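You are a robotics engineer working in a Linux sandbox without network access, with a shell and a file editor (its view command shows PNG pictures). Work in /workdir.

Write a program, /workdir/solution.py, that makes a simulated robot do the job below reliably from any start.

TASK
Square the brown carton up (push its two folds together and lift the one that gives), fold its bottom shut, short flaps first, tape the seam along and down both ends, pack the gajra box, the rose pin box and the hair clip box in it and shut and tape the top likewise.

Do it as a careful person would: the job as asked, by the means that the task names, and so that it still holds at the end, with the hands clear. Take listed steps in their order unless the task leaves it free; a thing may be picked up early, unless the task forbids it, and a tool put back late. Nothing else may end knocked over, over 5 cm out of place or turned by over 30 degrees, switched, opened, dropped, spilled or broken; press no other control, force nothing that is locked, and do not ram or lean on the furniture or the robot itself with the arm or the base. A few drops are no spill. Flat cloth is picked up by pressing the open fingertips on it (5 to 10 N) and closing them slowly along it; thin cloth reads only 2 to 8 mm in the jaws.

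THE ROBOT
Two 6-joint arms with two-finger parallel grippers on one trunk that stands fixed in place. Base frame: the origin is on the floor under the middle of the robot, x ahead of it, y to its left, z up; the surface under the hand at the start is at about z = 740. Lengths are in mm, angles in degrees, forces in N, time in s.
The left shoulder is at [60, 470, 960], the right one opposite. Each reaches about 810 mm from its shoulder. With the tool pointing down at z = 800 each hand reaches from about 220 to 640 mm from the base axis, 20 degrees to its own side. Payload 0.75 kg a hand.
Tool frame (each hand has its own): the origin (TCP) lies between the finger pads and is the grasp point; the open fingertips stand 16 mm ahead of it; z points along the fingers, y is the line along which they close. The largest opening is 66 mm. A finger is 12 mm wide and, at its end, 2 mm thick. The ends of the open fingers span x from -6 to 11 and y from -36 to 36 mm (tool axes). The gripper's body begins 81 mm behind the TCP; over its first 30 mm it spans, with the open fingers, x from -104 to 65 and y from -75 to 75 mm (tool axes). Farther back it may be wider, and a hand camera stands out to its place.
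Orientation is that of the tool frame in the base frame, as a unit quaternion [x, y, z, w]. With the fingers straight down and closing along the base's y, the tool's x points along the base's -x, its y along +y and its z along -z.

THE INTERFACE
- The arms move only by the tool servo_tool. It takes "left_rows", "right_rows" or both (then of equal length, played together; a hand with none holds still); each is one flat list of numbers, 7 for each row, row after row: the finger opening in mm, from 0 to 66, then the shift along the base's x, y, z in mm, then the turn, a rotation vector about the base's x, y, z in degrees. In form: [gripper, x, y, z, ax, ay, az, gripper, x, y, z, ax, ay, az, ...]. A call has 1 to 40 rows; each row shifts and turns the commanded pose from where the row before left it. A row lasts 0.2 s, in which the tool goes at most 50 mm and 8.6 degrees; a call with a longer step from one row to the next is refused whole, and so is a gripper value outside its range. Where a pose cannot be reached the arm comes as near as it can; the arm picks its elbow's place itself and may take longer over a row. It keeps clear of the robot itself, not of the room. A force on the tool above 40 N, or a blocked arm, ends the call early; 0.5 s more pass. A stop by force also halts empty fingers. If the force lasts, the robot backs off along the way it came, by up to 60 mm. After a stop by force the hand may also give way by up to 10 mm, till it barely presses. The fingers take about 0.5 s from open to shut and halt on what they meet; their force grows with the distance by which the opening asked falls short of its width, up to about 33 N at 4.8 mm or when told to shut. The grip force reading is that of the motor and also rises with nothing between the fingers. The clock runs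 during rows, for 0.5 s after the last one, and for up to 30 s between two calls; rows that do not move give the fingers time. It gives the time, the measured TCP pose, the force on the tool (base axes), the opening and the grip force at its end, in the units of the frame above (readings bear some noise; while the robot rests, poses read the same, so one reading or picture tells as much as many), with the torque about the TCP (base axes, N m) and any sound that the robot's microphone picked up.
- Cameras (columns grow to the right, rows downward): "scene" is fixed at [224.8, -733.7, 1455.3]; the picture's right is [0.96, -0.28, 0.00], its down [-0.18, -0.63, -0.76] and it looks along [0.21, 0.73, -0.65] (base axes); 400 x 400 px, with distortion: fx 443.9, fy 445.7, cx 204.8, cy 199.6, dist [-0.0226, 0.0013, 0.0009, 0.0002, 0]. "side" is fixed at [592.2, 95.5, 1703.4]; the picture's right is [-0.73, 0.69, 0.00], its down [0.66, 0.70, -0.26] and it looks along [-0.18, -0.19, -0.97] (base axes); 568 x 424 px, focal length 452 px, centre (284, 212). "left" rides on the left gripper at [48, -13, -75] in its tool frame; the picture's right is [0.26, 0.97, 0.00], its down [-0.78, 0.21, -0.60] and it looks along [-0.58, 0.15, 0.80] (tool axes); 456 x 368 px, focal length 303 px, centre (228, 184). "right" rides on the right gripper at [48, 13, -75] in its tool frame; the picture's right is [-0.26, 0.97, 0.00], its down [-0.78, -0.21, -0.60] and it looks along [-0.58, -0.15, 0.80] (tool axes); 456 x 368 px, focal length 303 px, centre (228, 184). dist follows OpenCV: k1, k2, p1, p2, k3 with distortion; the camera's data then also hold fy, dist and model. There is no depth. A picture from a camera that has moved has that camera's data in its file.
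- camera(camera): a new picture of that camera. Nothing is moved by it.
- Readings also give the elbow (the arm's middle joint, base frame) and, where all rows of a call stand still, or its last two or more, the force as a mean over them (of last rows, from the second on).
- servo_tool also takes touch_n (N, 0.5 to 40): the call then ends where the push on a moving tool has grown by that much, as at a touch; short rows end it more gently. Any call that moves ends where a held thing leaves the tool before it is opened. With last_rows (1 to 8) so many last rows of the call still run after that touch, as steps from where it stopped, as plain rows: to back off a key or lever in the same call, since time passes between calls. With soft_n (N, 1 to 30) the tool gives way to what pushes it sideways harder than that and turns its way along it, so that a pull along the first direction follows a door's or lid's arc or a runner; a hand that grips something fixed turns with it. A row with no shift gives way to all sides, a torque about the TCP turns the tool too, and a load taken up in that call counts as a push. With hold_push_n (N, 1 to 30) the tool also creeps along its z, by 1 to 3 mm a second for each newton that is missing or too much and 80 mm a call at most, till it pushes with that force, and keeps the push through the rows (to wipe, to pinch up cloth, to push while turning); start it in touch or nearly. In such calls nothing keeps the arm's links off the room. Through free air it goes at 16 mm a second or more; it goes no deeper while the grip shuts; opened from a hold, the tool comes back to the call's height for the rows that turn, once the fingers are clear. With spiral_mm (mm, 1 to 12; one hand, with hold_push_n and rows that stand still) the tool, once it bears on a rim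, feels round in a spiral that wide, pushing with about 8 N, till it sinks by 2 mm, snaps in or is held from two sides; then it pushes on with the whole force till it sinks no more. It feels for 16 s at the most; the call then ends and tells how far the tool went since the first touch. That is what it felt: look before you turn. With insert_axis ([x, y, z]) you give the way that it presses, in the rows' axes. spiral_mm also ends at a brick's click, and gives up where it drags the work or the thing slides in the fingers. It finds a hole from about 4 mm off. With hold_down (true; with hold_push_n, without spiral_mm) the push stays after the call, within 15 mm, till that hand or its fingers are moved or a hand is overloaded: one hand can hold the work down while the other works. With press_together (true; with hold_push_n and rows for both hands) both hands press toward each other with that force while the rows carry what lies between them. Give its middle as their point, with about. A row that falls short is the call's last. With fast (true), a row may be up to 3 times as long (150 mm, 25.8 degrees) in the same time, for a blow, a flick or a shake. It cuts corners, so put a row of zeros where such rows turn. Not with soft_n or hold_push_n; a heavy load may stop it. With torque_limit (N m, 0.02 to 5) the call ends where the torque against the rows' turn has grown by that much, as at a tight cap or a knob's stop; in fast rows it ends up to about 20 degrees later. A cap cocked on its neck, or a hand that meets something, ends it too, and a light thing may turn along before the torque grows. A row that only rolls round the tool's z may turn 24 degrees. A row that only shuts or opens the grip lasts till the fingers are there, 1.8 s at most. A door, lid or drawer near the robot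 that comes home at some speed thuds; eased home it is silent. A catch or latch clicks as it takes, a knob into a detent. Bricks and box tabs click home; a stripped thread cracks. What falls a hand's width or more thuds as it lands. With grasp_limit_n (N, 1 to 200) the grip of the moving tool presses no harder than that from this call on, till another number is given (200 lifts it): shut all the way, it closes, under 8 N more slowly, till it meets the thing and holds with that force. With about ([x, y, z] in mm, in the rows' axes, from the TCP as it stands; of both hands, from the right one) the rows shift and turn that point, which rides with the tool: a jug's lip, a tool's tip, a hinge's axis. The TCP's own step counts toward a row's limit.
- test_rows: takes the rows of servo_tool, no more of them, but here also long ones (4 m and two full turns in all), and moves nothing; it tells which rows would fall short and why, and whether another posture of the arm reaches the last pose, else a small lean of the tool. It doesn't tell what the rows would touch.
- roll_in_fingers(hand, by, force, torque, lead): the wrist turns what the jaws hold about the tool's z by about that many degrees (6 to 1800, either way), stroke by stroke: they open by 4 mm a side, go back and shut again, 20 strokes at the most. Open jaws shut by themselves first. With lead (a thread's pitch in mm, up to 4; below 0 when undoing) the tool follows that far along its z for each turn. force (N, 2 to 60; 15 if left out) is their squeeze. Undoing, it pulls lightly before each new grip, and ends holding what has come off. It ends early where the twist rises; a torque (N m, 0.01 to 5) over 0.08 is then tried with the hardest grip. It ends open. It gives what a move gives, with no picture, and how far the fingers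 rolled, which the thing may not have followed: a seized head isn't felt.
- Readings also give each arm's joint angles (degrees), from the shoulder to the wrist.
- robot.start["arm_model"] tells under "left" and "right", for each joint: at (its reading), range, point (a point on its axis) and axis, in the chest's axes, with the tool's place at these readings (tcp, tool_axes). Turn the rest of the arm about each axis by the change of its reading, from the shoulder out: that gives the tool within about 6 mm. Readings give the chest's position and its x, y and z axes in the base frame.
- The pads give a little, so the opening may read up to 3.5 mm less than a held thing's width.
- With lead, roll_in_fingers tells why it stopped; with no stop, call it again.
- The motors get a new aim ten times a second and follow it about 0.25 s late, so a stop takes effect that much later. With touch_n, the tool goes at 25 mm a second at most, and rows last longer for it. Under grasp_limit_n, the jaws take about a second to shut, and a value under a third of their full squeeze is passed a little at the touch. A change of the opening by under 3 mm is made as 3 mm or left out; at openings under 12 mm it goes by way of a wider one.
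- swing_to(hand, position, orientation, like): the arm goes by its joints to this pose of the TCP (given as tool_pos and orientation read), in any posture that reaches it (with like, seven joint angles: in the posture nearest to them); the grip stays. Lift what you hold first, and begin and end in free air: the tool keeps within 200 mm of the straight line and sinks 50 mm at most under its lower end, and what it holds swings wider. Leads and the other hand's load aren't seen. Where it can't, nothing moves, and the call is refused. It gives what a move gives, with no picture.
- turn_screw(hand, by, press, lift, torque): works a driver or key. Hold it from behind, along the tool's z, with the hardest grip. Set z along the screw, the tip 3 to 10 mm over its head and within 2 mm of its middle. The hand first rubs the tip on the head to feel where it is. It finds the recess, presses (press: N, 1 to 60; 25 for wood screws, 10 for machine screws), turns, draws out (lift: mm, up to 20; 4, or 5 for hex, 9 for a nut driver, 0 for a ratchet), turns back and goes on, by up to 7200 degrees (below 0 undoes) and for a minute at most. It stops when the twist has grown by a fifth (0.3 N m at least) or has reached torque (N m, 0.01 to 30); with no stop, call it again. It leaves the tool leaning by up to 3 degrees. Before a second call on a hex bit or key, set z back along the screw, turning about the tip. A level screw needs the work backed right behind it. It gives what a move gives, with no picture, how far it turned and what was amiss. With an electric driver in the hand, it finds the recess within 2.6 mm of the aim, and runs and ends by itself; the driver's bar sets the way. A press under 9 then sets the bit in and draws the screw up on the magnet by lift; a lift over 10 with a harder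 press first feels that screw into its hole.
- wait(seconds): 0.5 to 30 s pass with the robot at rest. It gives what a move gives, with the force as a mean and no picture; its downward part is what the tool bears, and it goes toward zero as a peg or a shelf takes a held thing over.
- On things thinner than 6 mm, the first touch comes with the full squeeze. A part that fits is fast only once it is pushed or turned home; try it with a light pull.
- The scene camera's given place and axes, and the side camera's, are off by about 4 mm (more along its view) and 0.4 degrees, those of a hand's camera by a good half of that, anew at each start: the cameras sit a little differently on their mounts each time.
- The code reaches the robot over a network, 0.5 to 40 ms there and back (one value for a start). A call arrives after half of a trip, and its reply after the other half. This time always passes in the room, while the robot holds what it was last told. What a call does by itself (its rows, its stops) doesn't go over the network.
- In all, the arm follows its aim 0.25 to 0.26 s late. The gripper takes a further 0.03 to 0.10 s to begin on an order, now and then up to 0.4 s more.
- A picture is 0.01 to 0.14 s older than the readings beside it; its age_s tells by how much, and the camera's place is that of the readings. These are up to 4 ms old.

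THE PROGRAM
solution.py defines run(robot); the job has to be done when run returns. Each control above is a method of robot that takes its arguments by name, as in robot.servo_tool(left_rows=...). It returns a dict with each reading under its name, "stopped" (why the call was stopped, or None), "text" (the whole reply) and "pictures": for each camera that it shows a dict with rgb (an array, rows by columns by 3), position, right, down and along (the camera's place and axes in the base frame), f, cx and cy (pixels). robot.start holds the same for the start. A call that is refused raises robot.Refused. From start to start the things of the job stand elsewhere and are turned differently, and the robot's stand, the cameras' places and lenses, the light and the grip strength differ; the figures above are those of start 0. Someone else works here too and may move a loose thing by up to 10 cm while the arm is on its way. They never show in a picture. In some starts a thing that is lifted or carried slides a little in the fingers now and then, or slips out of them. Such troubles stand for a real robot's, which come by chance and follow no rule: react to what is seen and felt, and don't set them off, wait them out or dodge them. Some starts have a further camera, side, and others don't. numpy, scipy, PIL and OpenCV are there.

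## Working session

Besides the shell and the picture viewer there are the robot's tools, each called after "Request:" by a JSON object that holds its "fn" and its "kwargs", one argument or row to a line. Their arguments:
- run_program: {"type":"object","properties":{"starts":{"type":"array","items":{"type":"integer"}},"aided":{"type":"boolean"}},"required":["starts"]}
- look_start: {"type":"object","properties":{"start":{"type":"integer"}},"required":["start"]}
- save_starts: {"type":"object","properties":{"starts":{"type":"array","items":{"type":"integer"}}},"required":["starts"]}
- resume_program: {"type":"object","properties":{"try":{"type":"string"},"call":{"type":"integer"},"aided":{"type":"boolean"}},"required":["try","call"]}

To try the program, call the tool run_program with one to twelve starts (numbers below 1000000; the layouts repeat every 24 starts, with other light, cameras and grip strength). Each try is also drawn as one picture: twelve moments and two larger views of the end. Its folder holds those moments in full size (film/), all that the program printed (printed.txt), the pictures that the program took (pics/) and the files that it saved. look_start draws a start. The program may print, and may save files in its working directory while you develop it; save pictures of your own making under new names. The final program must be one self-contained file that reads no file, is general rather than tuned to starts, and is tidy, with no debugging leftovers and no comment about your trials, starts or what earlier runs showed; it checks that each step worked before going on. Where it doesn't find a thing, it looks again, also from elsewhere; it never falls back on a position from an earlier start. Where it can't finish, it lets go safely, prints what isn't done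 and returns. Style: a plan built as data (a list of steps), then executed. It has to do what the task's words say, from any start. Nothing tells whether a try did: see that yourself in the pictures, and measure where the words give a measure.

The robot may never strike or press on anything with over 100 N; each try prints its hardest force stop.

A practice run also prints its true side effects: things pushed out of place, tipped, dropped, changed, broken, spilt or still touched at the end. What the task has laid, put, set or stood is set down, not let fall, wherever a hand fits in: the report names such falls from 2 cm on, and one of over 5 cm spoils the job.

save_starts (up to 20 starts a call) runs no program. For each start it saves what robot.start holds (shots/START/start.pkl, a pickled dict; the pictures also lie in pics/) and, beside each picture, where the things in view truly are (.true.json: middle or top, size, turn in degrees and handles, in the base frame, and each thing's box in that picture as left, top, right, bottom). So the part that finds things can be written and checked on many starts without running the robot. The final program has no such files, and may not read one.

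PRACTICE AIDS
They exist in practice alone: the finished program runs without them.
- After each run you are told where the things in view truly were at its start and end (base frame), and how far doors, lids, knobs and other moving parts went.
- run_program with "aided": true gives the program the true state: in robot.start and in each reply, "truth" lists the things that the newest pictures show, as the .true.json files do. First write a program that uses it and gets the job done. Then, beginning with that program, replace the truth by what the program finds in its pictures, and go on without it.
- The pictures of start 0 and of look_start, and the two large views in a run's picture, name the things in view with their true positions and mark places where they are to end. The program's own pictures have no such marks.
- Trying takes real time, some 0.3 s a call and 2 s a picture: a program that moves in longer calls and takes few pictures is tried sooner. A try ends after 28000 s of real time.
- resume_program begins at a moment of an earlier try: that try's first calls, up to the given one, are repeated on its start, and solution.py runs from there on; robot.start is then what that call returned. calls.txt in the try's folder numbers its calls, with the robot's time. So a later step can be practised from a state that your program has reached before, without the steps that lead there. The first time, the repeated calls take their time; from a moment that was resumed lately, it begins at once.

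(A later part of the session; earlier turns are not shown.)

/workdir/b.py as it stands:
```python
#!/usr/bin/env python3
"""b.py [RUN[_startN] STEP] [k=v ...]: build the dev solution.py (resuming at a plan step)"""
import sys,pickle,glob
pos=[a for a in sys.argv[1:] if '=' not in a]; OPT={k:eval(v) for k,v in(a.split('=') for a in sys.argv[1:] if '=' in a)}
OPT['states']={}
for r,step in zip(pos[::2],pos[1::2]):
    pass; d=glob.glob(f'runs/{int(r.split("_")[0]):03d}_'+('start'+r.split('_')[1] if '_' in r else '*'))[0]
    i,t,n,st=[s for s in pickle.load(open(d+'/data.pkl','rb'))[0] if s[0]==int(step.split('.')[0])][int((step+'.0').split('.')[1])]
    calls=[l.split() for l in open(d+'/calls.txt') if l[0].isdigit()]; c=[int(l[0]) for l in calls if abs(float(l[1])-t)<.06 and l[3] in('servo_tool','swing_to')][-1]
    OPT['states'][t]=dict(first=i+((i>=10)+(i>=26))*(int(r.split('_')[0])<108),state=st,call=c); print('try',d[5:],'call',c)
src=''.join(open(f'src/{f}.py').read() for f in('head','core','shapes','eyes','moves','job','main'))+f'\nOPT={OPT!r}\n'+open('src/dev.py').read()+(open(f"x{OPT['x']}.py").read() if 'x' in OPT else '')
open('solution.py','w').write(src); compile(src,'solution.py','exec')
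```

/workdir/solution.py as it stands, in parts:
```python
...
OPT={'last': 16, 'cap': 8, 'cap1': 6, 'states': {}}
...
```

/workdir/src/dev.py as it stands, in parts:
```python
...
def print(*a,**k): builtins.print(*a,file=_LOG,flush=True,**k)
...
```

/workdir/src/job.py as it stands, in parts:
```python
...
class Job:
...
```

Request:
{"fn": "run_program", "kwargs": {
  "starts": [166,150],
  "aided": true
}}

```text
start 166: the program ran to its end; ended at 955 s after 405 calls; force stops 0; side effects: none; picture: runs/141_start166/film.png
truly, at the start (base frame, mm): gajra box middle [305.0, 95.0, 758.0], turned -77.0 degrees; brown carton inside top [427.0, -109.0, 813.0], turned -105.0 degrees; rose pin box middle [610.0, 108.0, 755.0], turned -94.0 degrees; hair clip box middle [431.0, 88.0, 757.0], turned 60.0 degrees; brown carton back wall middle [429.0, -254.0, 751.0], turned to 178.0 degrees (shut 90.0, open 0.0); brown carton right wall middle [421.0, -284.0, 744.0], turned to 2.0 degrees (shut 90.0, open 0.0); brown carton back bottom flap middle [350.0, -233.0, 751.0], turned to 0.0 degrees (shut 90.0, open 0.0); brown carton right bottom flap middle [346.0, -263.0, 744.0], turned to -0.0 degrees (shut 90.0, open 0.0); brown carton back top flap middle [508.0, -275.0, 751.0], turned to 0.0 degrees (shut 90.0, open 0.0); brown carton right top flap middle [496.0, -303.0, 744.0], turned to -0.0 degrees (shut 90.0, open 0.0); brown carton front bottom flap middle [387.0, -98.0, 742.0], turned to 0.0 degrees (shut 90.0, open 0.0); brown carton left wall middle [473.0, -90.0, 748.0], turned to 2.0 degrees (shut 90.0, open 0.0); brown carton left bottom flap middle [398.0, -70.0, 748.0], turned to 0.0 degrees (shut 90.0, open 0.0); brown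 carton front top flap middle [544.0, -140.0, 742.0], turned to 0.0 degrees (shut 90.0, open 0.0); brown carton left top flap middle [548.0, -110.0, 748.0], turned to 0.0 degrees (shut 90.0, open 0.0); red tape gun middle [411.0, -492.0, 769.0], turned 8.0 degrees
truly, at the end (base frame, mm): brown carton middle [323.0, -92.0, 856.0], turned -18.0 degrees; gajra box middle [279.0, 190.0, 758.0], turned 1.0 degrees; brown carton inside top [345.0, -24.0, 896.0], turned -18.0 degrees; rose pin box middle [610.0, 108.0, 755.0], turned -94.0 degrees; hair clip box middle [399.0, 191.0, 757.0], turned 0.0 degrees; red tape gun middle [417.0, -488.0, 769.0], turned 5.0 degrees; brown carton front bottom flap middle [334.0, -58.0, 902.0], turned to 90.2 degrees (shut 90.0, open 0.0); brown carton right bottom flap middle [409.0, -44.0, 898.0], turned to 90.0 degrees (shut 90.0, open 0.0); brown carton back wall middle [369.0, 44.0, 856.0], turned to 90.8 degrees (shut 90.0, open 0.0); brown carton front top flap middle [323.0, -92.0, 775.0], turned to 0.4 degrees (shut 90.0, open 0.0); brown carton back bottom flap middle [358.0, 10.0, 902.0], turned to 90.3 degrees (shut 90.0, open 0.0); brown carton left bottom flap middle [283.0, -4.0, 898.0], turned to 90.0 degrees (shut 90.0, open 0.0); brown carton left wall middle [249.0, 7.0, 856.0], turned to 89.2 degrees (shut 90.0, open 0.0); silk kerchief middle [413.0, -691.0, 765.0], its own corners [[305.0, -710.0, 804.0], [325.0, -595.0, 740.0], [553.0, -729.0, 741.0], [463.0, -815.0, 776.0]], 27% lying open
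truly, parts that move: brown carton back wall turns from 90 (shut) to 0 (open) degrees: 178 at the start, 45 to 178 on the way, 90.8 at the end; brown carton right wall turns from 90 (shut) to 0 (open) degrees: 2 at the start, 2 to 135 on the way, 89.2 at the end; brown carton back bottom flap turns from 90 (shut) to 0 (open) degrees: 0 at the start, -2.9 to 90.4 on the way, 90.3 at the end; brown carton right bottom flap turns from 90 (shut) to 0 (open) degrees: -0 at the start, -0 to 135.2 on the way, 90 at the end; brown carton back top flap turns from 90 (shut) to 0 (open) degrees: 0 at the start, -0.3 to 1.2 on the way, 0.9 at the end; brown carton right top flap turns from 90 (shut) to 0 (open) degrees: -0 at the start, -0 to 0.1 on the way, 0.1 at the end; brown carton front bottom flap turns from 90 (shut) to 0 (open) degrees: 0 at the start, -0.3 to 90.4 on the way, 90.2 at the end; brown carton left wall turns from 90 (shut) to 0 (open) degrees: 2 at the start, 2 to 135 on the way, 89.2 at the end

start 150: the program ran to its end; ended at 835 s after 368 calls; force stops 0; side effects: none; picture: runs/141_start150/film.png
truly, at the start (base frame, mm): brown carton middle [366.0, -62.0, 742.0], turned -60.0 degrees; gajra box middle [390.0, 175.0, 758.0], turned 152.0 degrees; brown carton inside top [332.0, -82.0, 813.0], turned -60.0 degrees; rose pin box middle [699.0, 173.0, 755.0], turned -49.0 degrees; hair clip box middle [523.0, 90.0, 757.0], turned 48.0 degrees; brown carton back wall middle [437.0, -183.0, 751.0], turned to 178.0 degrees (shut 90.0, open 0.0); brown carton back bottom flap middle [366.0, -224.0, 751.0], turned to 0.0 degrees (shut 90.0, open 0.0); brown carton front bottom flap middle [296.0, -103.0, 742.0], turned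 to 0.0 degrees (shut 90.0, open 0.0); brown carton back top flap middle [507.0, -142.0, 751.0], turned to 0.0 degrees (shut 90.0, open 0.0); brown carton left wall middle [351.0, -36.0, 748.0], turned to 2.0 degrees (shut 90.0, open 0.0); brown carton left bottom flap middle [284.0, -75.0, 748.0], turned to 0.0 degrees (shut 90.0, open 0.0); brown carton front top flap middle [436.0, -21.0, 742.0], turned to 0.0 degrees (shut 90.0, open 0.0); brown carton left top flap middle [418.0, 3.0, 748.0], turned to 0.0 degrees (shut 90.0, open 0.0); red tape gun middle [441.0, -394.0, 769.0], turned -1.0 degrees; carton leaflet middle [734.0, -148.0, 873.0], turned -92.0 degrees
truly, at the end (base frame, mm): brown carton middle [341.0, -97.0, 856.0], turned -17.0 degrees; gajra box middle [325.0, 240.0, 758.0], turned -179.0 degrees; brown carton inside top [362.0, -28.0, 896.0], turned -17.0 degrees; rose pin box middle [699.0, 173.0, 755.0], turned -49.0 degrees; hair clip box middle [443.0, 241.0, 757.0], turned 0.0 degrees; red tape gun middle [453.0, -394.0, 769.0], turned -2.0 degrees; silk kerchief middle [463.0, -641.0, 765.0], its own corners [[355.0, -660.0, 804.0], [375.0, -545.0, 740.0], [603.0, -679.0, 741.0], [513.0, -765.0, 776.0]], 27% lying open; brown carton front bottom flap middle [352.0, -62.0, 902.0], turned to 90.1 degrees (shut 90.0, open 0.0)
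truly, parts that move: brown carton back wall turns from 90 (shut) to 0 (open) degrees: 178 at the start, 45 to 178 on the way, 90.2 at the end; brown carton back bottom flap turns from 90 (shut) to 0 (open) degrees: 0 at the start, -0.9 to 90.4 on the way, 90.3 at the end; brown carton front bottom flap turns from 90 (shut) to 0 (open) degrees: 0 at the start, -0.6 to 90.4 on the way, 90.1 at the end; brown carton back top flap turns from 90 (shut) to 0 (open) degrees: 0 at the start, 0 to 2.8 on the way, 0.2 at the end; brown carton left wall turns from 90 (shut) to 0 (open) degrees: 2 at the start, 2 to 135 on the way, 89.8 at the end; brown carton left bottom flap turns from 90 (shut) to 0 (open) degrees: 0 at the start, -0.5 to 132.7 on the way, 90 at the end; brown carton front top flap turns from 90 (shut) to 0 (open) degrees: 0 at the start, -1 to 1.2 on the way, 0.6 at the end; brown carton left top flap turns from 90 (shut) to 0 (open) degrees: 0 at the start, 0 to 0 on the way, 0 at the end
```

```bash
cd /workdir; cut -c1-170 runs/141_start166/log.txt | grep -v "^  nose" | head -70; echo; cut -c1-170 runs/141_start150/log.txt | head -32; sed -n '/def squeeze_open/,/def stand_up/p' src/job.py
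```

```text
== 0 survey  [0|0] L[334 115 1008] e[0 0 0] F[0 0 -1] g66.0 R[414 -257 1015] e[0 0 0] F[0 0 -1] g66.0
  gun red t 413,-488,12 err 2,4,4
  box hair  439,90,61 err 8,2,1
  box rose  617,110,86 err 7,2,0
  table 206,222 leaflet 605,-188 carton 454,-182,-106 sh2 T 447,-186,-105 sh2 [0. 0. 0. 0. 0. 0.] [0. 0. 0. 0. 0. 0.]
== 1 calibrate  [30|18] T 447,-186,-105 sh2
  table 212,219 leaflet 605,-188 carton 450,-186,-105 sh2 T 447,-186,-105 sh2 [-0.3  0.1  0.2  0.7 -1.6  0.9] [-0.6  0.  -0.   0.7  0.1  3.2]
== 2 find_stance  [165|68] T 447,-186,-105 sh2
== 3 clear_table  [165|68] T 447,-186,-105 sh2
== 4 slide_flat  [221|94] T 447,-186,-105 sh2
== 5 squeeze_open  [244|103] T 419,-181,-86 sh2
== 6 stand_up  [295|123] T 421,-154,-88 sh47
== 7 bend_square  [312|129] R[434 -168 898] e[0 -1 2] F[0 0 1] g2.9 T 375,-125,-91 sh56 f-0,-0,0,0
== 8 fetch_gun  [362|143] T 363,-164,149 sh88 f0,0,-0,-0
== 9 fold_short_flap near [362|143] T 363,-164,149 sh88 f0,0,-0,-0
== 10 fold_short_flap far [389|157] T 355,-155,152 sh88 f78,0,-0,-0
== 11 raise_flap  [416|171] T 366,-162,153 sh88 f78,0,78,-0
== 12 shut_long_flaps  [416|171] T 366,-162,153 sh88 f78,0,78,-0
== 13 tack_seam  [494|206] L[271 -6 907] e[-3 -2 2] F[0 -2 21] g65.5 T 350,-26,162 sh89 f90,90,90,90
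  roll_top -10 -90 -8 rips 5 RRRRR g22
== 14 tape_seam  [586|252] L[359 24 909] e[-3 -2 4] F[0 -1 29] g49.9 lag39 R[540 -69 1160] e[0 -3 0] F[-4 -2 -5] g21.6 T 346,-25,161 sh89 f90,90,90,90 roller[-146. 17. 67
  roll_wall -1 -9 3 rips 2 RRS g22
  roll_top -66 -88 -8 rips 2 RR g22
  roll_wall -1 -4 3 rips 3 RRR g22
  roll_wall -1 -4 1 rips 1 R g22
  roll_top -86 97 -8 rips 10 RRRRRRRRRR g22
  roll_wall 1 -9 3 rips 3 RRR g25
== 15 end_taping  [688|315] L[359 24 909] e[-3 -1 4] F[-1 -1 30] g49.9 lag39 R[335 -5 1161] e[2 -3 -1] F[-3 -3 -4] g23.0 T 346,-25,161 sh89 f90,90,90,90 roller[23. 6. 54.
   STOPPED stopped in row 14 (right hand): the held thing left the tool; the commanded pose is now the measured one
!! TROUBLE ['carry_gun:1843', 'go:1130', 'glide:1121', 'must:1116']
   [702|322] L[372 55 962] e[1 1 -3] F[-1 1 0] g49.9 R[415 -365 953] e[0 0 0] F[-1 0 0] g0.0 T 346,-24,161 sh89 f90,90,90,90 roller[-99. -302. -39.] lean-97 sw-8 tw-8 rel
Trying to shut and tape the bottom: stopped in row 14 (right hand): the held thing left the tool.
== 8 fetch_gun  [719|330] T 346,-24,161 sh89 f90,90,90,90 roller[-97. -301. -42.] lean-95 sw-7 tw-8 rel[85. -20. 29.] in[ 59. -175. 66.]
== 9 fold_short_flap near [752|343] T 346,-24,161 sh89 f90,90,90,90
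== 10 fold_short_flap far [752|343] T 346,-24,161 sh89 f90,90,90,90
== 11 raise_flap  [752|343] T 346,-24,161 sh89 f90,90,90,90
== 12 shut_long_flaps  [752|343] T 346,-24,161 sh89 f90,90,90,90
== 13 tack_seam  [752|343] T 346,-24,161 sh89 f90,90,90,90
== 14 tape_seam  [752|343] T 346,-24,161 sh89 f90,90,90,90
== 15 end_taping  [752|343] T 346,-24,161 sh89 f90,90,90,90
== 16 check_tape  [914|393] T 346,-24,161 sh89 f90,90,90,90
  stripes [53, 50, 48, 45, 41, 33, 34, 37, 40, 43] [80, 76, 72] [33, 32, 33]
== PAUSE [954|405] T 346,-24,161 sh89 f90,90,90,90
real 915s

== 0 survey  [0|0] L[327 135 968] e[0 0 0] F[0 2 0] g66.0 R[384 -160 958] e[0 0 0] F[0 -1 0] g66.0
  table 248,272 leaflet 636,-154 carton 398,-123,-60 sh2 T 402,-122,-60 sh2 [0. 0. 0. 0. 0. 0.] [0. 0. 0. 0. 0. 0.]
== 1 calibrate  [8|4] T 402,-122,-60 sh2
  table 252,272 leaflet 636,-146 carton 398,-122,-60 sh2 T 402,-122,-60 sh2 [ 1.4  0.   0.1 -2.9 -0.5  1. ] [-1.8  0.6 -0.2  4.1  1.3 -2. ]
== 2 find_stance  [109|41] T 402,-122,-60 sh2
== 3 clear_table  [109|41] T 402,-122,-60 sh2
== 4 slide_flat  [169|67] T 402,-122,-60 sh2
== 5 squeeze_open  [196|76] T 421,-114,-85 sh2
!! TROUBLE ['squeeze_open:1535']
   [248|97] T 422,-142,-78 sh2
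Trying to square the carton up: the carton did not open.
== 2 find_stance  [254|101] T 422,-142,-78 sh2
== 3 clear_table  [254|103] T 422,-142,-78 sh2
== 4 slide_flat  [254|105] T 422,-142,-78 sh2
== 5 squeeze_open  [280|114] T 424,-110,-85 sh2
!! TROUBLE ['squeeze_open:1535']
   [340|143] T 424,-142,-79 sh2
Trying to square the carton up: the carton did not open.
== 2 find_stance  [346|147] T 424,-142,-79 sh2
== 3 clear_table  [346|149] T 424,-142,-79 sh2
== 4 slide_flat  [346|151] T 424,-142,-79 sh2
== 5 squeeze_open  [372|160] T 420,-106,-85 sh2
== 6 stand_up  [424|180] T 418,-72,-85 sh60
== 7 bend_square  [441|186] R[446 -151 897] e[1 1 1] F[1 0 1] g2.7 T 383,-127,-91 sh64 f-0,-0,0,0
== 8 fetch_gun  [490|200] T 366,-124,149 sh88 f0,0,-0,-0
== 9 fold_short_flap near [490|200] T 366,-124,149 sh88 f0,0,-0,-0
== 10 fold_short_flap far [519|214] T 358,-116,149 sh88 f76,0,-0,-0
== 11 raise_flap  [547|228] T 370,-123,148 sh87 f76,0,77,-0
== 12 shut_long_flaps  [547|228] T 370,-123,148 sh87 f76,0,77,-0
== 13 tack_seam  [627|263] L[285 -7 908] e[-1 -2 2] F[1 -1 21] g65.6 lag29 T 365,-27,162 sh90 f90,89,90,90
  nose 31,7 sw10 366,-29,162 sh90 f90,89,90,90 roller[-64. -28. 51.] lean16 sw-7 tw1 rel[-1. -0. -1.] in[-184. 32. -23.]
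  nose 1,2 sw0 366,-29,162 sh90 f90,89,90,90 roller[-65. -1. 35.] lean15 sw2 tw-2 rel[0. 0. -0.] in[-183. 32. -23.]
    def squeeze_open(self):
        """Holds the left fold, pushes the right fold toward it and lifts it past square. The flat carton gives only
        when it is pushed right at its creases, so the height of the right one is measured from the table."""
        rig, carton = self.rig, self.carton
        if carton.is_open():
            return
        _, e, _, k = carton.frame()
        fold = carton.at(-(LENGTH + WIDTH * cos(carton.shear)) / 2, 0, TABLE + 3)
        lift = min((rot(k, -12) @ tool(-Z, e * roll) for roll in (1, -1)),
                   key=lambda R: abs(joints("right", fold, R)[5]))
        finger = lift[:, 1] * np.sign(lift[:, 1] @ e) * 30

        def stop(angle, force, roll, pitch):
            R = rot(e, pitch) @ rot(k, np.interp(angle, (30, 100), (30, 42))) @ tool(-Z, -e * roll)
            return Way(fold + e * 2, R, 0, e * force - Z * 3)

        def lifter(angle, force, height=0):
            corner = fold + e * (LENGTH + 1 + WIDTH * cos(angle)) + Z * (WIDTH * sin(angle) + height)
            return Way(corner - finger, lift, 60, -unit(corner - fold) * force)

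        def squeeze(*arc, rest=1):
            """Goes through angles and forces. Returns how far apart the two folds then are."""
            arc = [(max(angle, carton.shear), force) for angle, force in arc]
            self.must(left=[stop(*step, roll, pitch) for step in arc], right=[lifter(*step, height) for step in arc],
                      step=4, rest=rest)
            return np.linalg.norm(rig.pose("right")[0] + unit(finger) * rig.width("right") / 2 - rig.pose("left")[0])

        def gives_way(crease):
            nonlocal height
            for gap in (16, 12, 8) + (5, 0) * 5:
                self.must(left=stop(0, 1, roll, pitch),
                          right=lifter(2, 0, height).shifted(e * gap, 60, -e * 2 * (gap == 0)), step=4, rest=1)
                miss = crease - rig.pose("right")[0][2]
                if gap == 0 and abs(miss) < 0.9:
                    break
                height += 0.8 * miss * (gap != 5)
            if squeeze((2, 3), (2, 6)) - squeeze((5, 9), *[(9, 13)] * 8, (26, 12), rest=3) > 4:
                return True
            squeeze((2, 6), (2, 0))

        options = [(pitch / 5, [stop(0, 0, roll, pitch).shifted(Z * z - e * 14) for z in (60, 5)], (roll, pitch))
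                   for roll, pitch in product((1, -1), (0, 8, 16))]
        roll, pitch = self.pick("left", options, "the fold", carton)
        first = {"left": stop(0, 0, roll, pitch).shifted(-e * 16, 0, -Z * 2),
                 "right": lifter(carton.shear - 2, 0).shifted(e * 22 - Z, 60, -Z * 3)}
        for hand in HANDS:
            self.go(hand, first[hand].shifted(Z * 50, first[hand].grip))
        self.confirm(carton)
        self.must(**{hand: touch_down(way) for hand, way in first.items()}, step=8, rest=1)
        height, table = 3 * (carton.shear < 10), rig.pose("right")[0][2]
        if carton.shear < 10 and not any(gives_way(table + crease) for crease in (8, 9.5, 6.5, 8.5)):
            raise Trouble("the flat carton does not give")
        squeeze((26, 11), (35, 10), (50, 7), (70, 5), (85, 4), (100, 4))
        rig.move(right=rig.goal["right"], rest=10)
        self.must(right=[lifter(85, 0, 3), lifter(70, 0, 3), lifter(70, 0, 8).shifted(e * 45),
                         lifter(70, 0, 70).shifted(e * 50)],
                  left=[stop(100, 0, roll, pitch)] * 3 + [stop(60, 0, roll, pitch).shifted(Z * 60 - e * 50)], step=7)
        self.carton = replace(carton, shear=55)
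        self.carton.x, self.carton.y, _ = fold + e * (100 + WIDTH / 2 * cos(55))
        self.rest()
        if not self.find_carton("shear").is_open():
            raise Trouble("the carton did not open")

    def stand_up(self):
```

```bash
cd /workdir && grep "^5 " runs/141_start150/trace.txt | cut -c1-170 | grep -v "glide\|go<" | sed 's/g0.0//; s/g[56][0-9]\.[0-9]//; s/ T .*//' ; cat > x11.py <<'E'
_up=upgrade
def upgrade(job):
    _up(job); job.taped=set(); job.blocked=[]
OPT['all']=1
_fg=Job.find_gun
def _g(s,*a):
    r=_fg(s,*a); print('  ',r); return r
Job.find_gun=_g
E
./b.py 141_166 8.1 n=1 x=11 verbose=1 "hands=['right']"
```

```text
5 squeeze_open<run [207|81] L[401 67 743] e[0 -2 0] F[1 0 0]  R[432 -273 749] e[-1 4 1] F[-1 2 5] 
5 gives_way<<genexpr> [208|82] L[405 58 741] e[2 5 -2] F[-2 4 5]  R[430 -272 755] e[-2 -1 -2] F[-1 0 -2] 
5 gives_way<<genexpr> [209|83] L[405 58 741] e[2 5 -2] F[-2 3 4]  R[432 -268 759] e[0 0 0] F[-1 0 -2] 
5 gives_way<<genexpr> [210|84] L[405 58 741] e[2 5 -2] F[-3 4 4]  R[433 -264 758] e[1 -1 1] F[-2 -1 -1] 
5 gives_way<<genexpr> [211|85] L[405 58 741] e[2 5 -2] F[-2 4 3]  R[434 -260 759] e[3 1 2] F[-2 -2 1] 
5 gives_way<<genexpr> [212|86] L[405 58 741] e[2 5 -2] F[-2 3 3]  R[429 -249 757] e[-1 6 1] F[-3 -2 1] 
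5 squeeze<gives_way [214|87] L[392 42 744] e[-10 -11 1] F[-2 3 1]  R[425 -236 759] e[-5 19 3] F[-2 -2 0] 
5 squeeze<gives_way [219|88] L[379 26 747] e[-23 -27 4] F[-1 1 0]  lag27 R[411 -205 814] e[-19 37 1] F[0 0 -2] 
5 squeeze<squeeze_open [231|90] L[394 48 741] e[-8 -5 -2] F[1 -2 1]  R[407 -84 888] e[-9 8 -2] F[-2 -3 0] 
5 squeeze_open<run [233|91] L[394 48 741] e[-8 -5 -2] F[0 0 2]  R[407 -84 888] e[-9 8 -2] F[-3 -3 0] 
5 squeeze_open<run [240|92] L[398 106 800] e[0 4 -3] F[2 -2 -2]  R[427 -213 949] e[0 0 -2] F[0 0 -2] 
5 release<withdraw [250|98]
5 release<withdraw [251|99]
5 release<withdraw [252|100]
5 release<withdraw [254|101]
5 squeeze_open<run [290|119] L[407 73 742] e[1 0 -1] F[-1 1 1]  R[433 -271 748] e[-1 2 0] F[1 3 4] 
5 gives_way<<genexpr> [292|120] L[409 60 741] e[1 3 -2] F[-2 3 3]  R[431 -269 754] e[-2 -2 -3] F[0 -1 -2]  lag25
5 gives_way<<genexpr> [293|121] L[409 60 741] e[1 3 -2] F[-1 2 2]  R[433 -265 757] e[0 -2 -1] F[-1 -1 -2] 
5 gives_way<<genexpr> [294|122] L[409 60 741] e[1 2 -2] F[-3 3 2]  R[432 -260 757] e[0 -1 0] F[-1 -1 0] 
5 gives_way<<genexpr> [295|123] L[409 60 741] e[1 2 -2] F[-2 3 2]  R[432 -257 757] e[0 -1 1] F[-2 -1 0] 
5 gives_way<<genexpr> [296|124] L[409 60 741] e[1 2 -2] F[-2 3 1]  R[429 -247 757] e[-3 4 1] F[-3 -2 2] 
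5 gives_way<<genexpr> [297|125] L[409 60 741] e[1 2 -2] F[-1 3 3]  R[433 -257 756] e[1 0 1] F[0 -1 1] 
5 gives_way<<genexpr> [298|126] L[409 60 741] e[1 2 -2] F[-2 3 3]  R[430 -251 754] e[-1 0 -1] F[-2 -4 1] 
5 gives_way<<genexpr> [300|127] L[409 59 741] e[1 2 -2] F[-2 4 2]  R[433 -256 755] e[0 0 -2] F[2 1 0] 
5 gives_way<<genexpr> [301|128] L[409 59 741] e[1 2 -2] F[-2 4 2]  R[430 -251 755] e[-2 0 -2] F[-1 -3 0] 
5 gives_way<<genexpr> [302|129] L[409 59 741] e[1 2 -2] F[-2 3 2]  R[431 -257 754] e[-1 -1 -3] F[2 1 -2] 
5 gives_way<<genexpr> [303|130] L[409 59 741] e[1 2 -2] F[-1 3 2]  R[430 -252 755] e[-2 0 -3] F[-1 -2 0] 
5 gives_way<<genexpr> [304|131] L[409 59 741] e[1 2 -2] F[-2 3 3]  R[432 -257 755] e[0 0 -4] F[2 1 -2] 
5 gives_way<<genexpr> [305|132] L[409 59 741] e[1 2 -2] F[-2 4 2]  R[429 -251 755] e[-3 0 -3] F[-1 -4 -1]  lag25
5 squeeze<gives_way [306|133] L[397 45 744] e[-11 -13 1] F[-1 -1 0]  R[423 -235 756] e[-9 17 -3] F[0 0 -1]  lag25
5 squeeze<gives_way [312|134] L[384 28 749] e[-24 -30 6] F[0 0 0]  R[411 -202 815] e[-20 35 0] F[0 0 -2] 
5 squeeze<squeeze_open [323|136] L[399 51 743] e[-8 -6 0] F[1 -1 1]  R[410 -81 890] e[-9 7 -2] F[-3 -3 0] 
5 squeeze_open<run [326|137] L[399 51 743] e[-8 -6 0] F[0 -1 1]  R[410 -81 890] e[-9 7 -2] F[-3 -3 0] 
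5 squeeze_open<run [333|138] L[404 109 800] e[0 1 -3] F[3 -2 -3]  R[428 -211 947] e[-1 -1 -4] F[0 0 -2] 
5 release<withdraw [342|144]
5 release<withdraw [343|145]
5 release<withdraw [344|146]
5 release<withdraw [346|147]
5 squeeze_open<run [383|165] L[404 76 743] e[1 -2 0] F[-1 0 2]  R[427 -268 745] e[-3 0 -3] F[0 0 0] 
5 gives_way<<genexpr> [384|166] L[406 64 741] e[2 2 -2] F[-1 4 3]  R[428 -262 756] e[-2 1 -1] F[0 0 -2] 
5 gives_way<<genexpr> [386|167] L[406 64 741] e[2 2 -2] F[-2 4 4]  R[430 -257 758] e[1 1 3] F[-2 -1 0] 
5 gives_way<<genexpr> [387|168] L[406 64 741] e[2 2 -2] F[-2 3 2]  R[429 -253 752] e[1 2 0] F[-4 -2 1] 
5 gives_way<<genexpr> [388|169] L[406 64 741] e[2 2 -2] F[-1 2 2]  R[429 -250 752] e[0 2 0] F[-2 -2 1] 
5 gives_way<<genexpr> [389|170] L[406 64 741] e[2 2 -2] F[-2 5 2]  R[429 -247 753] e[1 0 1] F[-2 -5 2] 
5 squeeze<gives_way [390|171] L[405 63 741] e[1 1 -2] F[-2 10 3]  lag26 R[430 -246 753] e[2 0 1] F[-2 -11 2]  lag31
5 squeeze<gives_way [395|172] L[404 62 742] e[0 0 -1] F[-2 17 0]  lag41 R[429 -232 810] e[2 1 2] F[ 0 -17 4]  lag52
5 squeeze<squeeze_open [407|174] L[406 66 741] e[2 4 -2] F[-2 8 3]  R[421 -93 880] e[ 6 -10 -5] F[-3 -11 -1]  lag36
5 squeeze_open<run [410|175] L[406 66 741] e[2 4 -2] F[-1 8 4]  R[421 -92 881] e[6 -9 -5] F[-3 -11 0]  lag35
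5 squeeze_open<run [416|176] L[399 112 801] e[-1 1 -2] F[2 -2 -2]  R[425 -203 949] e[0 2 -1] F[0 1 -2] 
try 141_start166 call 330
```

Request:
{"fn": "resume_program", "kwargs": {
  "try": "140_start166",
  "call": 235,
  "aided": true
}}

```text
start 166: the program ran to its end; ended at 601 s after 15 calls; force stops 0; side effects: none; picture: runs/142_start166/film.png
truly, at the start (base frame, mm): gajra box middle [305.0, 95.0, 758.0], turned -77.0 degrees; brown carton inside top [427.0, -109.0, 813.0], turned -105.0 degrees; rose pin box middle [610.0, 108.0, 755.0], turned -94.0 degrees; hair clip box middle [431.0, 88.0, 757.0], turned 60.0 degrees; brown carton back wall middle [429.0, -254.0, 751.0], turned to 178.0 degrees (shut 90.0, open 0.0); brown carton right wall middle [421.0, -284.0, 744.0], turned to 2.0 degrees (shut 90.0, open 0.0); brown carton back bottom flap middle [350.0, -233.0, 751.0], turned to 0.0 degrees (shut 90.0, open 0.0); brown carton right bottom flap middle [346.0, -263.0, 744.0], turned to -0.0 degrees (shut 90.0, open 0.0); brown carton back top flap middle [508.0, -275.0, 751.0], turned to 0.0 degrees (shut 90.0, open 0.0); brown carton right top flap middle [496.0, -303.0, 744.0], turned to -0.0 degrees (shut 90.0, open 0.0); brown carton front bottom flap middle [387.0, -98.0, 742.0], turned to 0.0 degrees (shut 90.0, open 0.0); brown carton left wall middle [473.0, -90.0, 748.0], turned to 2.0 degrees (shut 90.0, open 0.0); brown carton left bottom flap middle [398.0, -70.0, 748.0], turned to 0.0 degrees (shut 90.0, open 0.0); brown carton front top flap middle [544.0, -140.0, 742.0], turned to 0.0 degrees (shut 90.0, open 0.0); brown carton left top flap middle [548.0, -110.0, 748.0], turned to 0.0 degrees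 (shut 90.0, open 0.0); red tape gun middle [411.0, -492.0, 769.0], turned 8.0 degrees
truly, at the end (base frame, mm): brown carton middle [328.0, -97.0, 856.0], turned -17.0 degrees; gajra box middle [279.0, 190.0, 758.0], turned 1.0 degrees; brown carton inside top [348.0, -28.0, 896.0], turned -17.0 degrees; rose pin box middle [610.0, 108.0, 755.0], turned -94.0 degrees; hair clip box middle [401.0, 190.0, 757.0], turned 0.0 degrees; red tape gun middle [386.0, -324.0, 769.0], turned 158.0 degrees; brown carton front bottom flap middle [336.0, -70.0, 924.0], turned to 52.9 degrees (shut 90.0, open 0.0); brown carton right bottom flap middle [413.0, -47.0, 900.0], turned to 87.5 degrees (shut 90.0, open 0.0); brown carton front top flap middle [328.0, -97.0, 775.0], turned to -0.0 degrees (shut 90.0, open 0.0); brown carton back bottom flap middle [363.0, 13.0, 924.0], turned to 52.9 degrees (shut 90.0, open 0.0); brown carton left bottom flap middle [286.0, -9.0, 900.0], turned to 87.5 degrees (shut 90.0, open 0.0); brown carton back wall middle [371.0, 40.0, 856.0], turned to 90.8 degrees (shut 90.0, open 0.0); brown carton left wall middle [252.0, 2.0, 856.0], turned to 89.2 degrees (shut 90.0, open 0.0); silk kerchief middle [413.0, -691.0, 765.0], its own corners [[305.0, -710.0, 804.0], [325.0, -595.0, 740.0], [553.0, -729.0, 741.0], [463.0, -815.0, 776.0]], 27% lying open
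truly, parts that move: brown carton back wall turns from 90 (shut) to 0 (open) degrees: 178 at the start, 45 to 178 on the way, 90.8 at the end; brown carton right wall turns from 90 (shut) to 0 (open) degrees: 2 at the start, 2 to 135 on the way, 89.2 at the end; brown carton back bottom flap turns from 90 (shut) to 0 (open) degrees: 0 at the start, -2.7 to 90.3 on the way, 52.9 at the end; brown carton right bottom flap turns from 90 (shut) to 0 (open) degrees: -0 at the start, -0.4 to 135.5 on the way, 87.5 at the end; brown carton back top flap turns from 90 (shut) to 0 (open) degrees: 0 at the start, 0 to 1.8 on the way, 1.6 at the end; brown carton right top flap turns from 90 (shut) to 0 (open) degrees: -0 at the start, -0 to 0.2 on the way, 0.2 at the end; brown carton front bottom flap turns from 90 (shut) to 0 (open) degrees: 0 at the start, -1.1 to 90.3 on the way, 52.9 at the end; brown carton left wall turns from 90 (shut) to 0 (open) degrees: 2 at the start, 2 to 135 on the way, 89.2 at the end
```

```bash
cd /workdir; cut -c1-190 runs/142_start166/log.txt | sed 's/ T [0-9].* f[0-9,-]*//'; echo; for f in runs/13[0-8]_start*/trace.txt runs/12[5-9]_start*/trace.txt; do grep -m1 "^5 squeeze<gives_way" $f | sed "s|^5 squeeze<gives_way|$(dirname $f | sed 's/runs.//')|; s/ T .*//; s/g0.0//; s/g[56][0-9]\.[0-9]//"; done | awk 'NR%2==0' | head -40; grep -l "did not open" runs/1[23]*_start*/{log,printed}.txt 2>/dev/null
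```

```text
== 8 fetch_gun  [568|332] roller[-110. -300. -190.] lean-75 sw-7 tw9 rel[-87. 12. 36.] in[-31. 337. -36.]
  gun red t 502,-364,-175 err -1,-1,0
   Gun(x=np.float64(502.23324726645035), y=np.float64(-363.5685286057958), yaw=np.float64(-175.0), roll=90, prop=np.float64(31.0))
   [582|336] R[594 -359 823] e[1 -3 1] F[1 -1 1] g59.5 roller[-114. -324. -63.] lean-83 sw-22 tw-22 rel[86. -5. -5.] in[-233. 45. 3.]
   [585|337] R[593 -359 820] e[0 -3 -1] F[0 0 3] g33.8 roller[-113. -323. -63.] lean-83 sw-21 tw-21 rel[86. -6. -4.] in[-232. 47. 2.]
   [591|338] R[479 -358 771] e[6 -2 6] F[-1 -3 4] g33.8 roller[ 10. -261. -147.] lean-90 sw-6 tw4 rel[19. 13. 12.] in[-234. 39. -12.]
   [593|340] R[477 -358 768] e[4 -3 3] F[-1 -3 4] g33.8 roller[ 12. -258. -144.] lean-91 sw-6 tw2 rel[21. 14. 12.] in[-234. 40. -13.]
   [595|341] R[475 -356 766] e[1 -1 1] F[1 -3 6] g58.8
   [596|342] R[465 -290 806] e[-3 1 -4] F[-2 -2 2] g60.0
  gun red t 387,-328,158 err 1,-4,0
   Gun(x=np.float64(387.3108891324554), y=np.float64(-328.0717967697245), yaw=np.float64(158.5), roll=0, prop=0.0)
== PAUSE [601|345]
real 35s

130_start64 [222|96] L[412 62 740] e[1 1 -3] F[-2 13 3]  lag37 R[426 -248 757] e[-1 0 -1] F[-2 -12 -1] 
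130_start86 [208|83] L[372 -1 741] e[-2 1 -2] F[-2 12 1]  R[413 -309 755] e[2 0 3] F[-1 -11 0]  lag29
130_start91 [228|95] L[403 44 740] e[-5 2 -3] F[-3 11 0]  lag29 R[434 -265 754] e[1 2 -1] F[ 2 -10 0] 
130_start93 [216|93] L[408 43 740] e[-3 2 -3] F[-2 10 1]  lag34 R[433 -270 756] e[1 -2 -1] F[1 -8 -1]  lag29
130_start95 [198|83] L[399 32 741] e[-2 3 -2] F[-2 13 3]  lag33 R[431 -278 756] e[2 1 1] F[-2 -11 4] 
130_start97 [214|86] L[406 -33 742] e[2 3 -1] F[-3 12 3]  lag38 R[434 -344 755] e[5 1 2] F[1 -9 2] 
132_start102 [214|90] L[401 61 740] e[-2 4 -3] F[-2 9 0]  lag28 R[429 -250 753] e[-2 1 -2] F[-1 -8 0]  lag34
132_start111 [243|98] L[394 48 738] e[-4 1 -5] F[-4 9 1]  lag31 R[441 -256 754] e[2 4 1] F[0 -9 1] 
132_start113 [202|84] L[409 -6 741] e[3 3 -2] F[-2 12 2]  lag31 R[440 -315 754] e[1 1 -1] F[ 2 -10 0]  lag26
132_start115 [221|89] L[409 44 741] e[2 4 -2] F[-2 11 1]  lag28 R[436 -265 755] e[1 3 1] F[-1 -10 1] 
132_start117 [221|90] L[406 39 740] e[0 2 -3] F[-2 9 2]  lag32 R[435 -272 756] e[1 -2 -1] F[0 -8 -2]  lag29
132_start99 [282|125] L[403 -7 740] e[0 4 -3] F[-2 10 1]  lag34 R[433 -316 754] e[-2 3 -3] F[2 -8 -2]  lag30
135_start132 [211|87] L[408 40 742] e[0 5 -1] F[-1 9 1]  lag30 R[436 -272 753] e[-1 2 0] F[-2 -9 1]  lag29
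135_start134 [197|75] L[385 9 741] e[1 4 -2] F[-3 11 0]  lag25 R[422 -301 754] e[5 2 2] F[-1 -9 1]  lag26
135_start137 [207|81] L[403 -10 741] e[-2 1 -2] F[-2 10 2]  lag28 R[439 -320 754] e[2 -2 1] F[-2 -10 3]  lag28
135_start140 [188|75] L[400 58 741] e[0 2 -2] F[-3 10 3]  lag28 R[442 -252 754] e[1 -2 0] F[-2 -11 2]  lag33
137_start131 [295|140] L[411 -14 744] e[6 1 1] F[-3 12 5]  lag31 R[436 -327 755] e[3 -3 2] F[-1 -11 1]  lag29
137_start135 [322|120] L[401 52 740] e[-2 1 -3] F[-2 10 1]  lag30 R[440 -255 758] e[1 2 2] F[1 -9 -1]  lag25
137_start142 [220|93] L[322 -14 741] e[-1 -1 -2] F[-2 11 1]  R[348 -323 753] e[1 -2 -1] F[-1 -10 0] 
125_start40 [264|109] L[404 58 741] e[0 0 -2] F[-2 12 2]  lag32 R[430 -250 758] e[1 1 4] F[-2 -12 5] 
125_start55 [218|92] L[402 40 739] e[-4 0 -4] F[-5 11 1]  lag34 R[438 -270 753] e[0 -2 -2] F[ 1 -10 -1]  lag34
125_start63 [242|98] L[404 46 743] e[0 2 0] F[-2 10 1]  lag29 R[434 -260 755] e[-2 3 1] F[-2 -10 1] 
125_start65 [202|82] L[402 -5 742] e[-1 3 -1] F[-2 10 1]  lag29 R[440 -314 753] e[1 1 0] F[ 0 -10 1] 
125_start67 [212|88] L[412 46 742] e[4 5 -1] F[-4 12 3]  lag29 R[436 -264 755] e[0 4 0] F[-2 -10 2] 
125_start69 [223|94] L[404 41 740] e[0 0 -3] F[-2 11 1]  lag30 R[438 -270 757] e[2 -3 1] F[-1 -12 1]  lag27
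126_start40 [228|90] L[403 56 742] e[-4 1 -1] F[-2 11 1]  lag32 R[430 -252 756] e[-1 1 1] F[ 0 -10 1] 
126_start62 [198|83] L[375 4 742] e[2 1 -1] F[-1 10 2]  R[419 -305 752] e[5 -1 0] F[-1 -10 1]  lag30
126_start66 [226|91] L[397 -12 740] e[-2 1 -3] F[-2 10 1]  lag28 R[434 -322 755] e[2 -1 1] F[-2 -11 1]  lag30
126_start71 [185|79] L[407 29 742] e[3 4 -1] F[-1 9 2]  lag34 R[431 -279 756] e[-2 4 0] F[0 -7 -1] 
126_start73 [273|148] L[406 -32 743] e[3 4 0] F[-4 14 6]  lag38 R[432 -344 754] e[1 0 -1] F[ 1 -10 -1]  lag25
126_start75 [218|87] L[406 -6 741] e[2 4 -2] F[-3 12 3]  lag34 R[433 -316 755] e[1 2 1] F[ 0 -10 3]  lag28
128_start62 [205|89] L[376 7 743] e[3 3 0] F[-2 10 1]  R[416 -303 754] e[3 0 -2] F[1 -9 -2]  lag34
128_start69 [212|91] L[408 41 740] e[1 2 -3] F[0 12 0]  lag33 R[432 -271 757] e[1 -1 0] F[ 0 -12 0]  lag27
128_start72 [225|96] L[398 8 739] e[-1 1 -4] F[-3 10 0]  lag30 R[430 -301 756] e[-2 0 -2] F[1 -7 -2]  lag30
128_start77 [270|101] L[407 -104 741] e[3 3 -2] F[-3 14 3]  lag49 R[434 -415 756] e[2 0 0] F[1 -9 0] 
128_start79 [217|91] L[402 37 741] e[-3 0 -2] F[-1 11 0]  lag34 R[437 -272 755] e[0 -1 1] F[-2 -12 1]  lag27
128_start81 [207|91] L[411 14 743] e[4 3 0] F[-1 11 3]  lag40 R[436 -296 753] e[0 1 1] F[ 0 -11 3]  lag26
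129_start62 [208|88] L[376 5 742] e[-1 3 -1] F[-3 12 3]  R[414 -304 752] e[5 1 0] F[-2 -11 2]  lag28
129_start69 [209|91] L[405 39 740] e[-2 2 -3] F[-2 11 1]  lag32 R[433 -273 757] e[2 -1 0] F[ 1 -10 -1]  lag27
129_start81 [180|74] L[408 13 743] e[2 2 0] F[0 11 1]  lag39 R[432 -296 753] e[1 1 1] F[-1 -10 3]  lag25
runs/124_start40/log.txt
runs/125_start49/log.txt
runs/129_start83/log.txt
runs/135_start136/log.txt
runs/131_start106/printed.txt
```

```bash
cd /workdir && for r in 124_start40 125_start49 129_start83 135_start136; do echo $r; grep "^5 " runs/$r/trace.txt | grep "squeeze<\|squeeze_open<" | grep -v "glide\|go<" | sed 's/g0.0//; s/g[56][0-9]\.[0-9]//; s/ T .*//' | head -9 | sed -n '1,4p;7,9p'; done
```

```text
124_start40
5 squeeze_open<run [257|101] L[400 72 741] e[0 -2 -2] F[-1 0 3]  R[431 -271 748] e[-1 1 0] F[1 1 4] 
5 squeeze<gives_way [273|115] L[404 58 741] e[2 1 -2] F[-1 10 2]  lag33 R[430 -250 759] e[0 0 2] F[-1 -9 0] 
5 squeeze<gives_way [279|116] L[379 29 747] e[-23 -29 4] F[-1 0 0]  R[410 -202 815] e[-18 34 2] F[0 0 -2] 
5 squeeze<squeeze_open [290|118] L[394 51 742] e[-8 -7 -1] F[0 -1 1]  R[406 -80 888] e[-9 7 -2] F[-3 -3 0] 
5 squeeze_open<run [354|147] L[408 70 743] e[1 0 0] F[0 1 2]  R[438 -274 748] e[-1 3 0] F[0 1 4] 
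5 squeeze<gives_way [361|153] L[408 55 742] e[0 1 -1] F[-1 11 0]  lag33 R[437 -252 756] e[0 2 1] F[-2 -11 0] 
5 squeeze<gives_way [366|154] L[407 54 742] e[-1 0 -1] F[-1 16 0]  lag49 R[436 -239 814] e[0 1 2] F[ 0 -16 4]  lag44
125_start49
5 squeeze_open<run [198|78] L[399 -26 742] e[-2 -1 -1] F[-1 0 2]  R[431 -371 748] e[-1 0 0] F[0 0 2] 
5 squeeze<gives_way [213|92] L[389 -53 745] e[-13 -12 2] F[-2 1 1]  R[427 -330 759] e[-4 19 4] F[-2 0 -1] 
5 squeeze<gives_way [219|93] L[374 -68 748] e[-28 -27 5] F[1 -1 -1]  lag29 R[418 -299 815] e[-11 36 3] F[0 0 -2] 
5 squeeze<squeeze_open [230|95] L[394 -46 743] e[-8 -5 0] F[2 -2 -1]  R[410 -177 889] e[-6 9 1] F[-3 -2 0] 
5 squeeze_open<run [287|124] L[402 -32 742] e[-2 -3 -1] F[-2 1 2]  R[433 -375 746] e[-2 0 -3] F[0 1 1] 
5 squeeze<gives_way [303|138] L[409 -43 742] e[4 2 -1] F[1 11 5]  lag37 R[435 -355 755] e[1 -2 0] F[-2 -12 -1]  lag27
5 squeeze<gives_way [309|139] L[409 -44 742] e[3 1 -1] F[-1 16 0]  lag57 R[436 -339 815] e[4 0 3] F[ 0 -17 5]  lag45
129_start83
5 squeeze_open<run [183|68] L[402 6 744] e[-1 -1 1] F[1 0 1]  R[431 -338 748] e[1 1 0] F[0 1 2] 
5 squeeze<gives_way [190|74] L[405 -5 742] e[1 4 -1] F[-1 10 0]  lag34 R[434 -316 756] e[5 2 3] F[-2 -10 1] 
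5 squeeze<gives_way [196|75] L[375 -37 751] e[-29 -28 8] F[-1 0 0]  lag32 R[418 -269 812] e[-9 34 3] F[0 -1 -2] 
5 squeeze<squeeze_open [207|77] L[393 -14 742] e[-11 -6 -1] F[0 -2 0]  lag30 R[413 -145 886] e[-3 9 1] F[-3 -2 0] 
5 squeeze_open<run [269|106] L[406 -7 742] e[-1 -2 -1] F[-1 1 1]  R[433 -352 746] e[-1 -1 -2] F[0 0 1] 
5 squeeze<gives_way [276|112] L[411 -17 742] e[3 4 -1] F[-4 12 3]  lag35 R[437 -328 753] e[4 1 1] F[0 -8 2] 
5 squeeze<gives_way [282|113] L[409 -18 743] e[1 2 0] F[-1 16 0]  lag52 R[436 -314 813] e[5 1 4] F[ 1 -15 3]  lag45
135_start136
5 squeeze_open<run [261|98] L[405 65 743] e[1 -2 0] F[0 0 2]  R[432 -275 750] e[0 5 2] F[0 3 7] 
5 squeeze<gives_way [277|112] L[390 35 744] e[-15 -16 1] F[-2 2 0]  R[422 -240 759] e[-7 17 0] F[-2 0 -1] 
5 squeeze<gives_way [283|113] L[381 23 748] e[-24 -28 5] F[-1 1 -1]  R[412 -210 817] e[-17 34 1] F[0 0 -2] 
5 squeeze<squeeze_open [294|115] L[394 41 743] e[-12 -10 0] F[0 0 3]  R[409 -86 891] e[-8 7 -1] F[-4 -2 -1] 
5 squeeze_open<run [356|138] L[404 68 743] e[1 -1 0] F[0 0 3]  R[435 -277 746] e[-3 0 -2] F[0 1 2] 
5 squeeze<gives_way [363|144] L[408 56 743] e[4 3 0] F[-2 11 4]  lag31 R[434 -252 754] e[-2 3 1] F[-2 -9 3] 
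5 squeeze<gives_way [368|145] L[407 54 744] e[3 1 1] F[-1 16 0]  lag46 R[434 -240 811] e[-1 2 1] F[ 0 -16 3]  lag48
```

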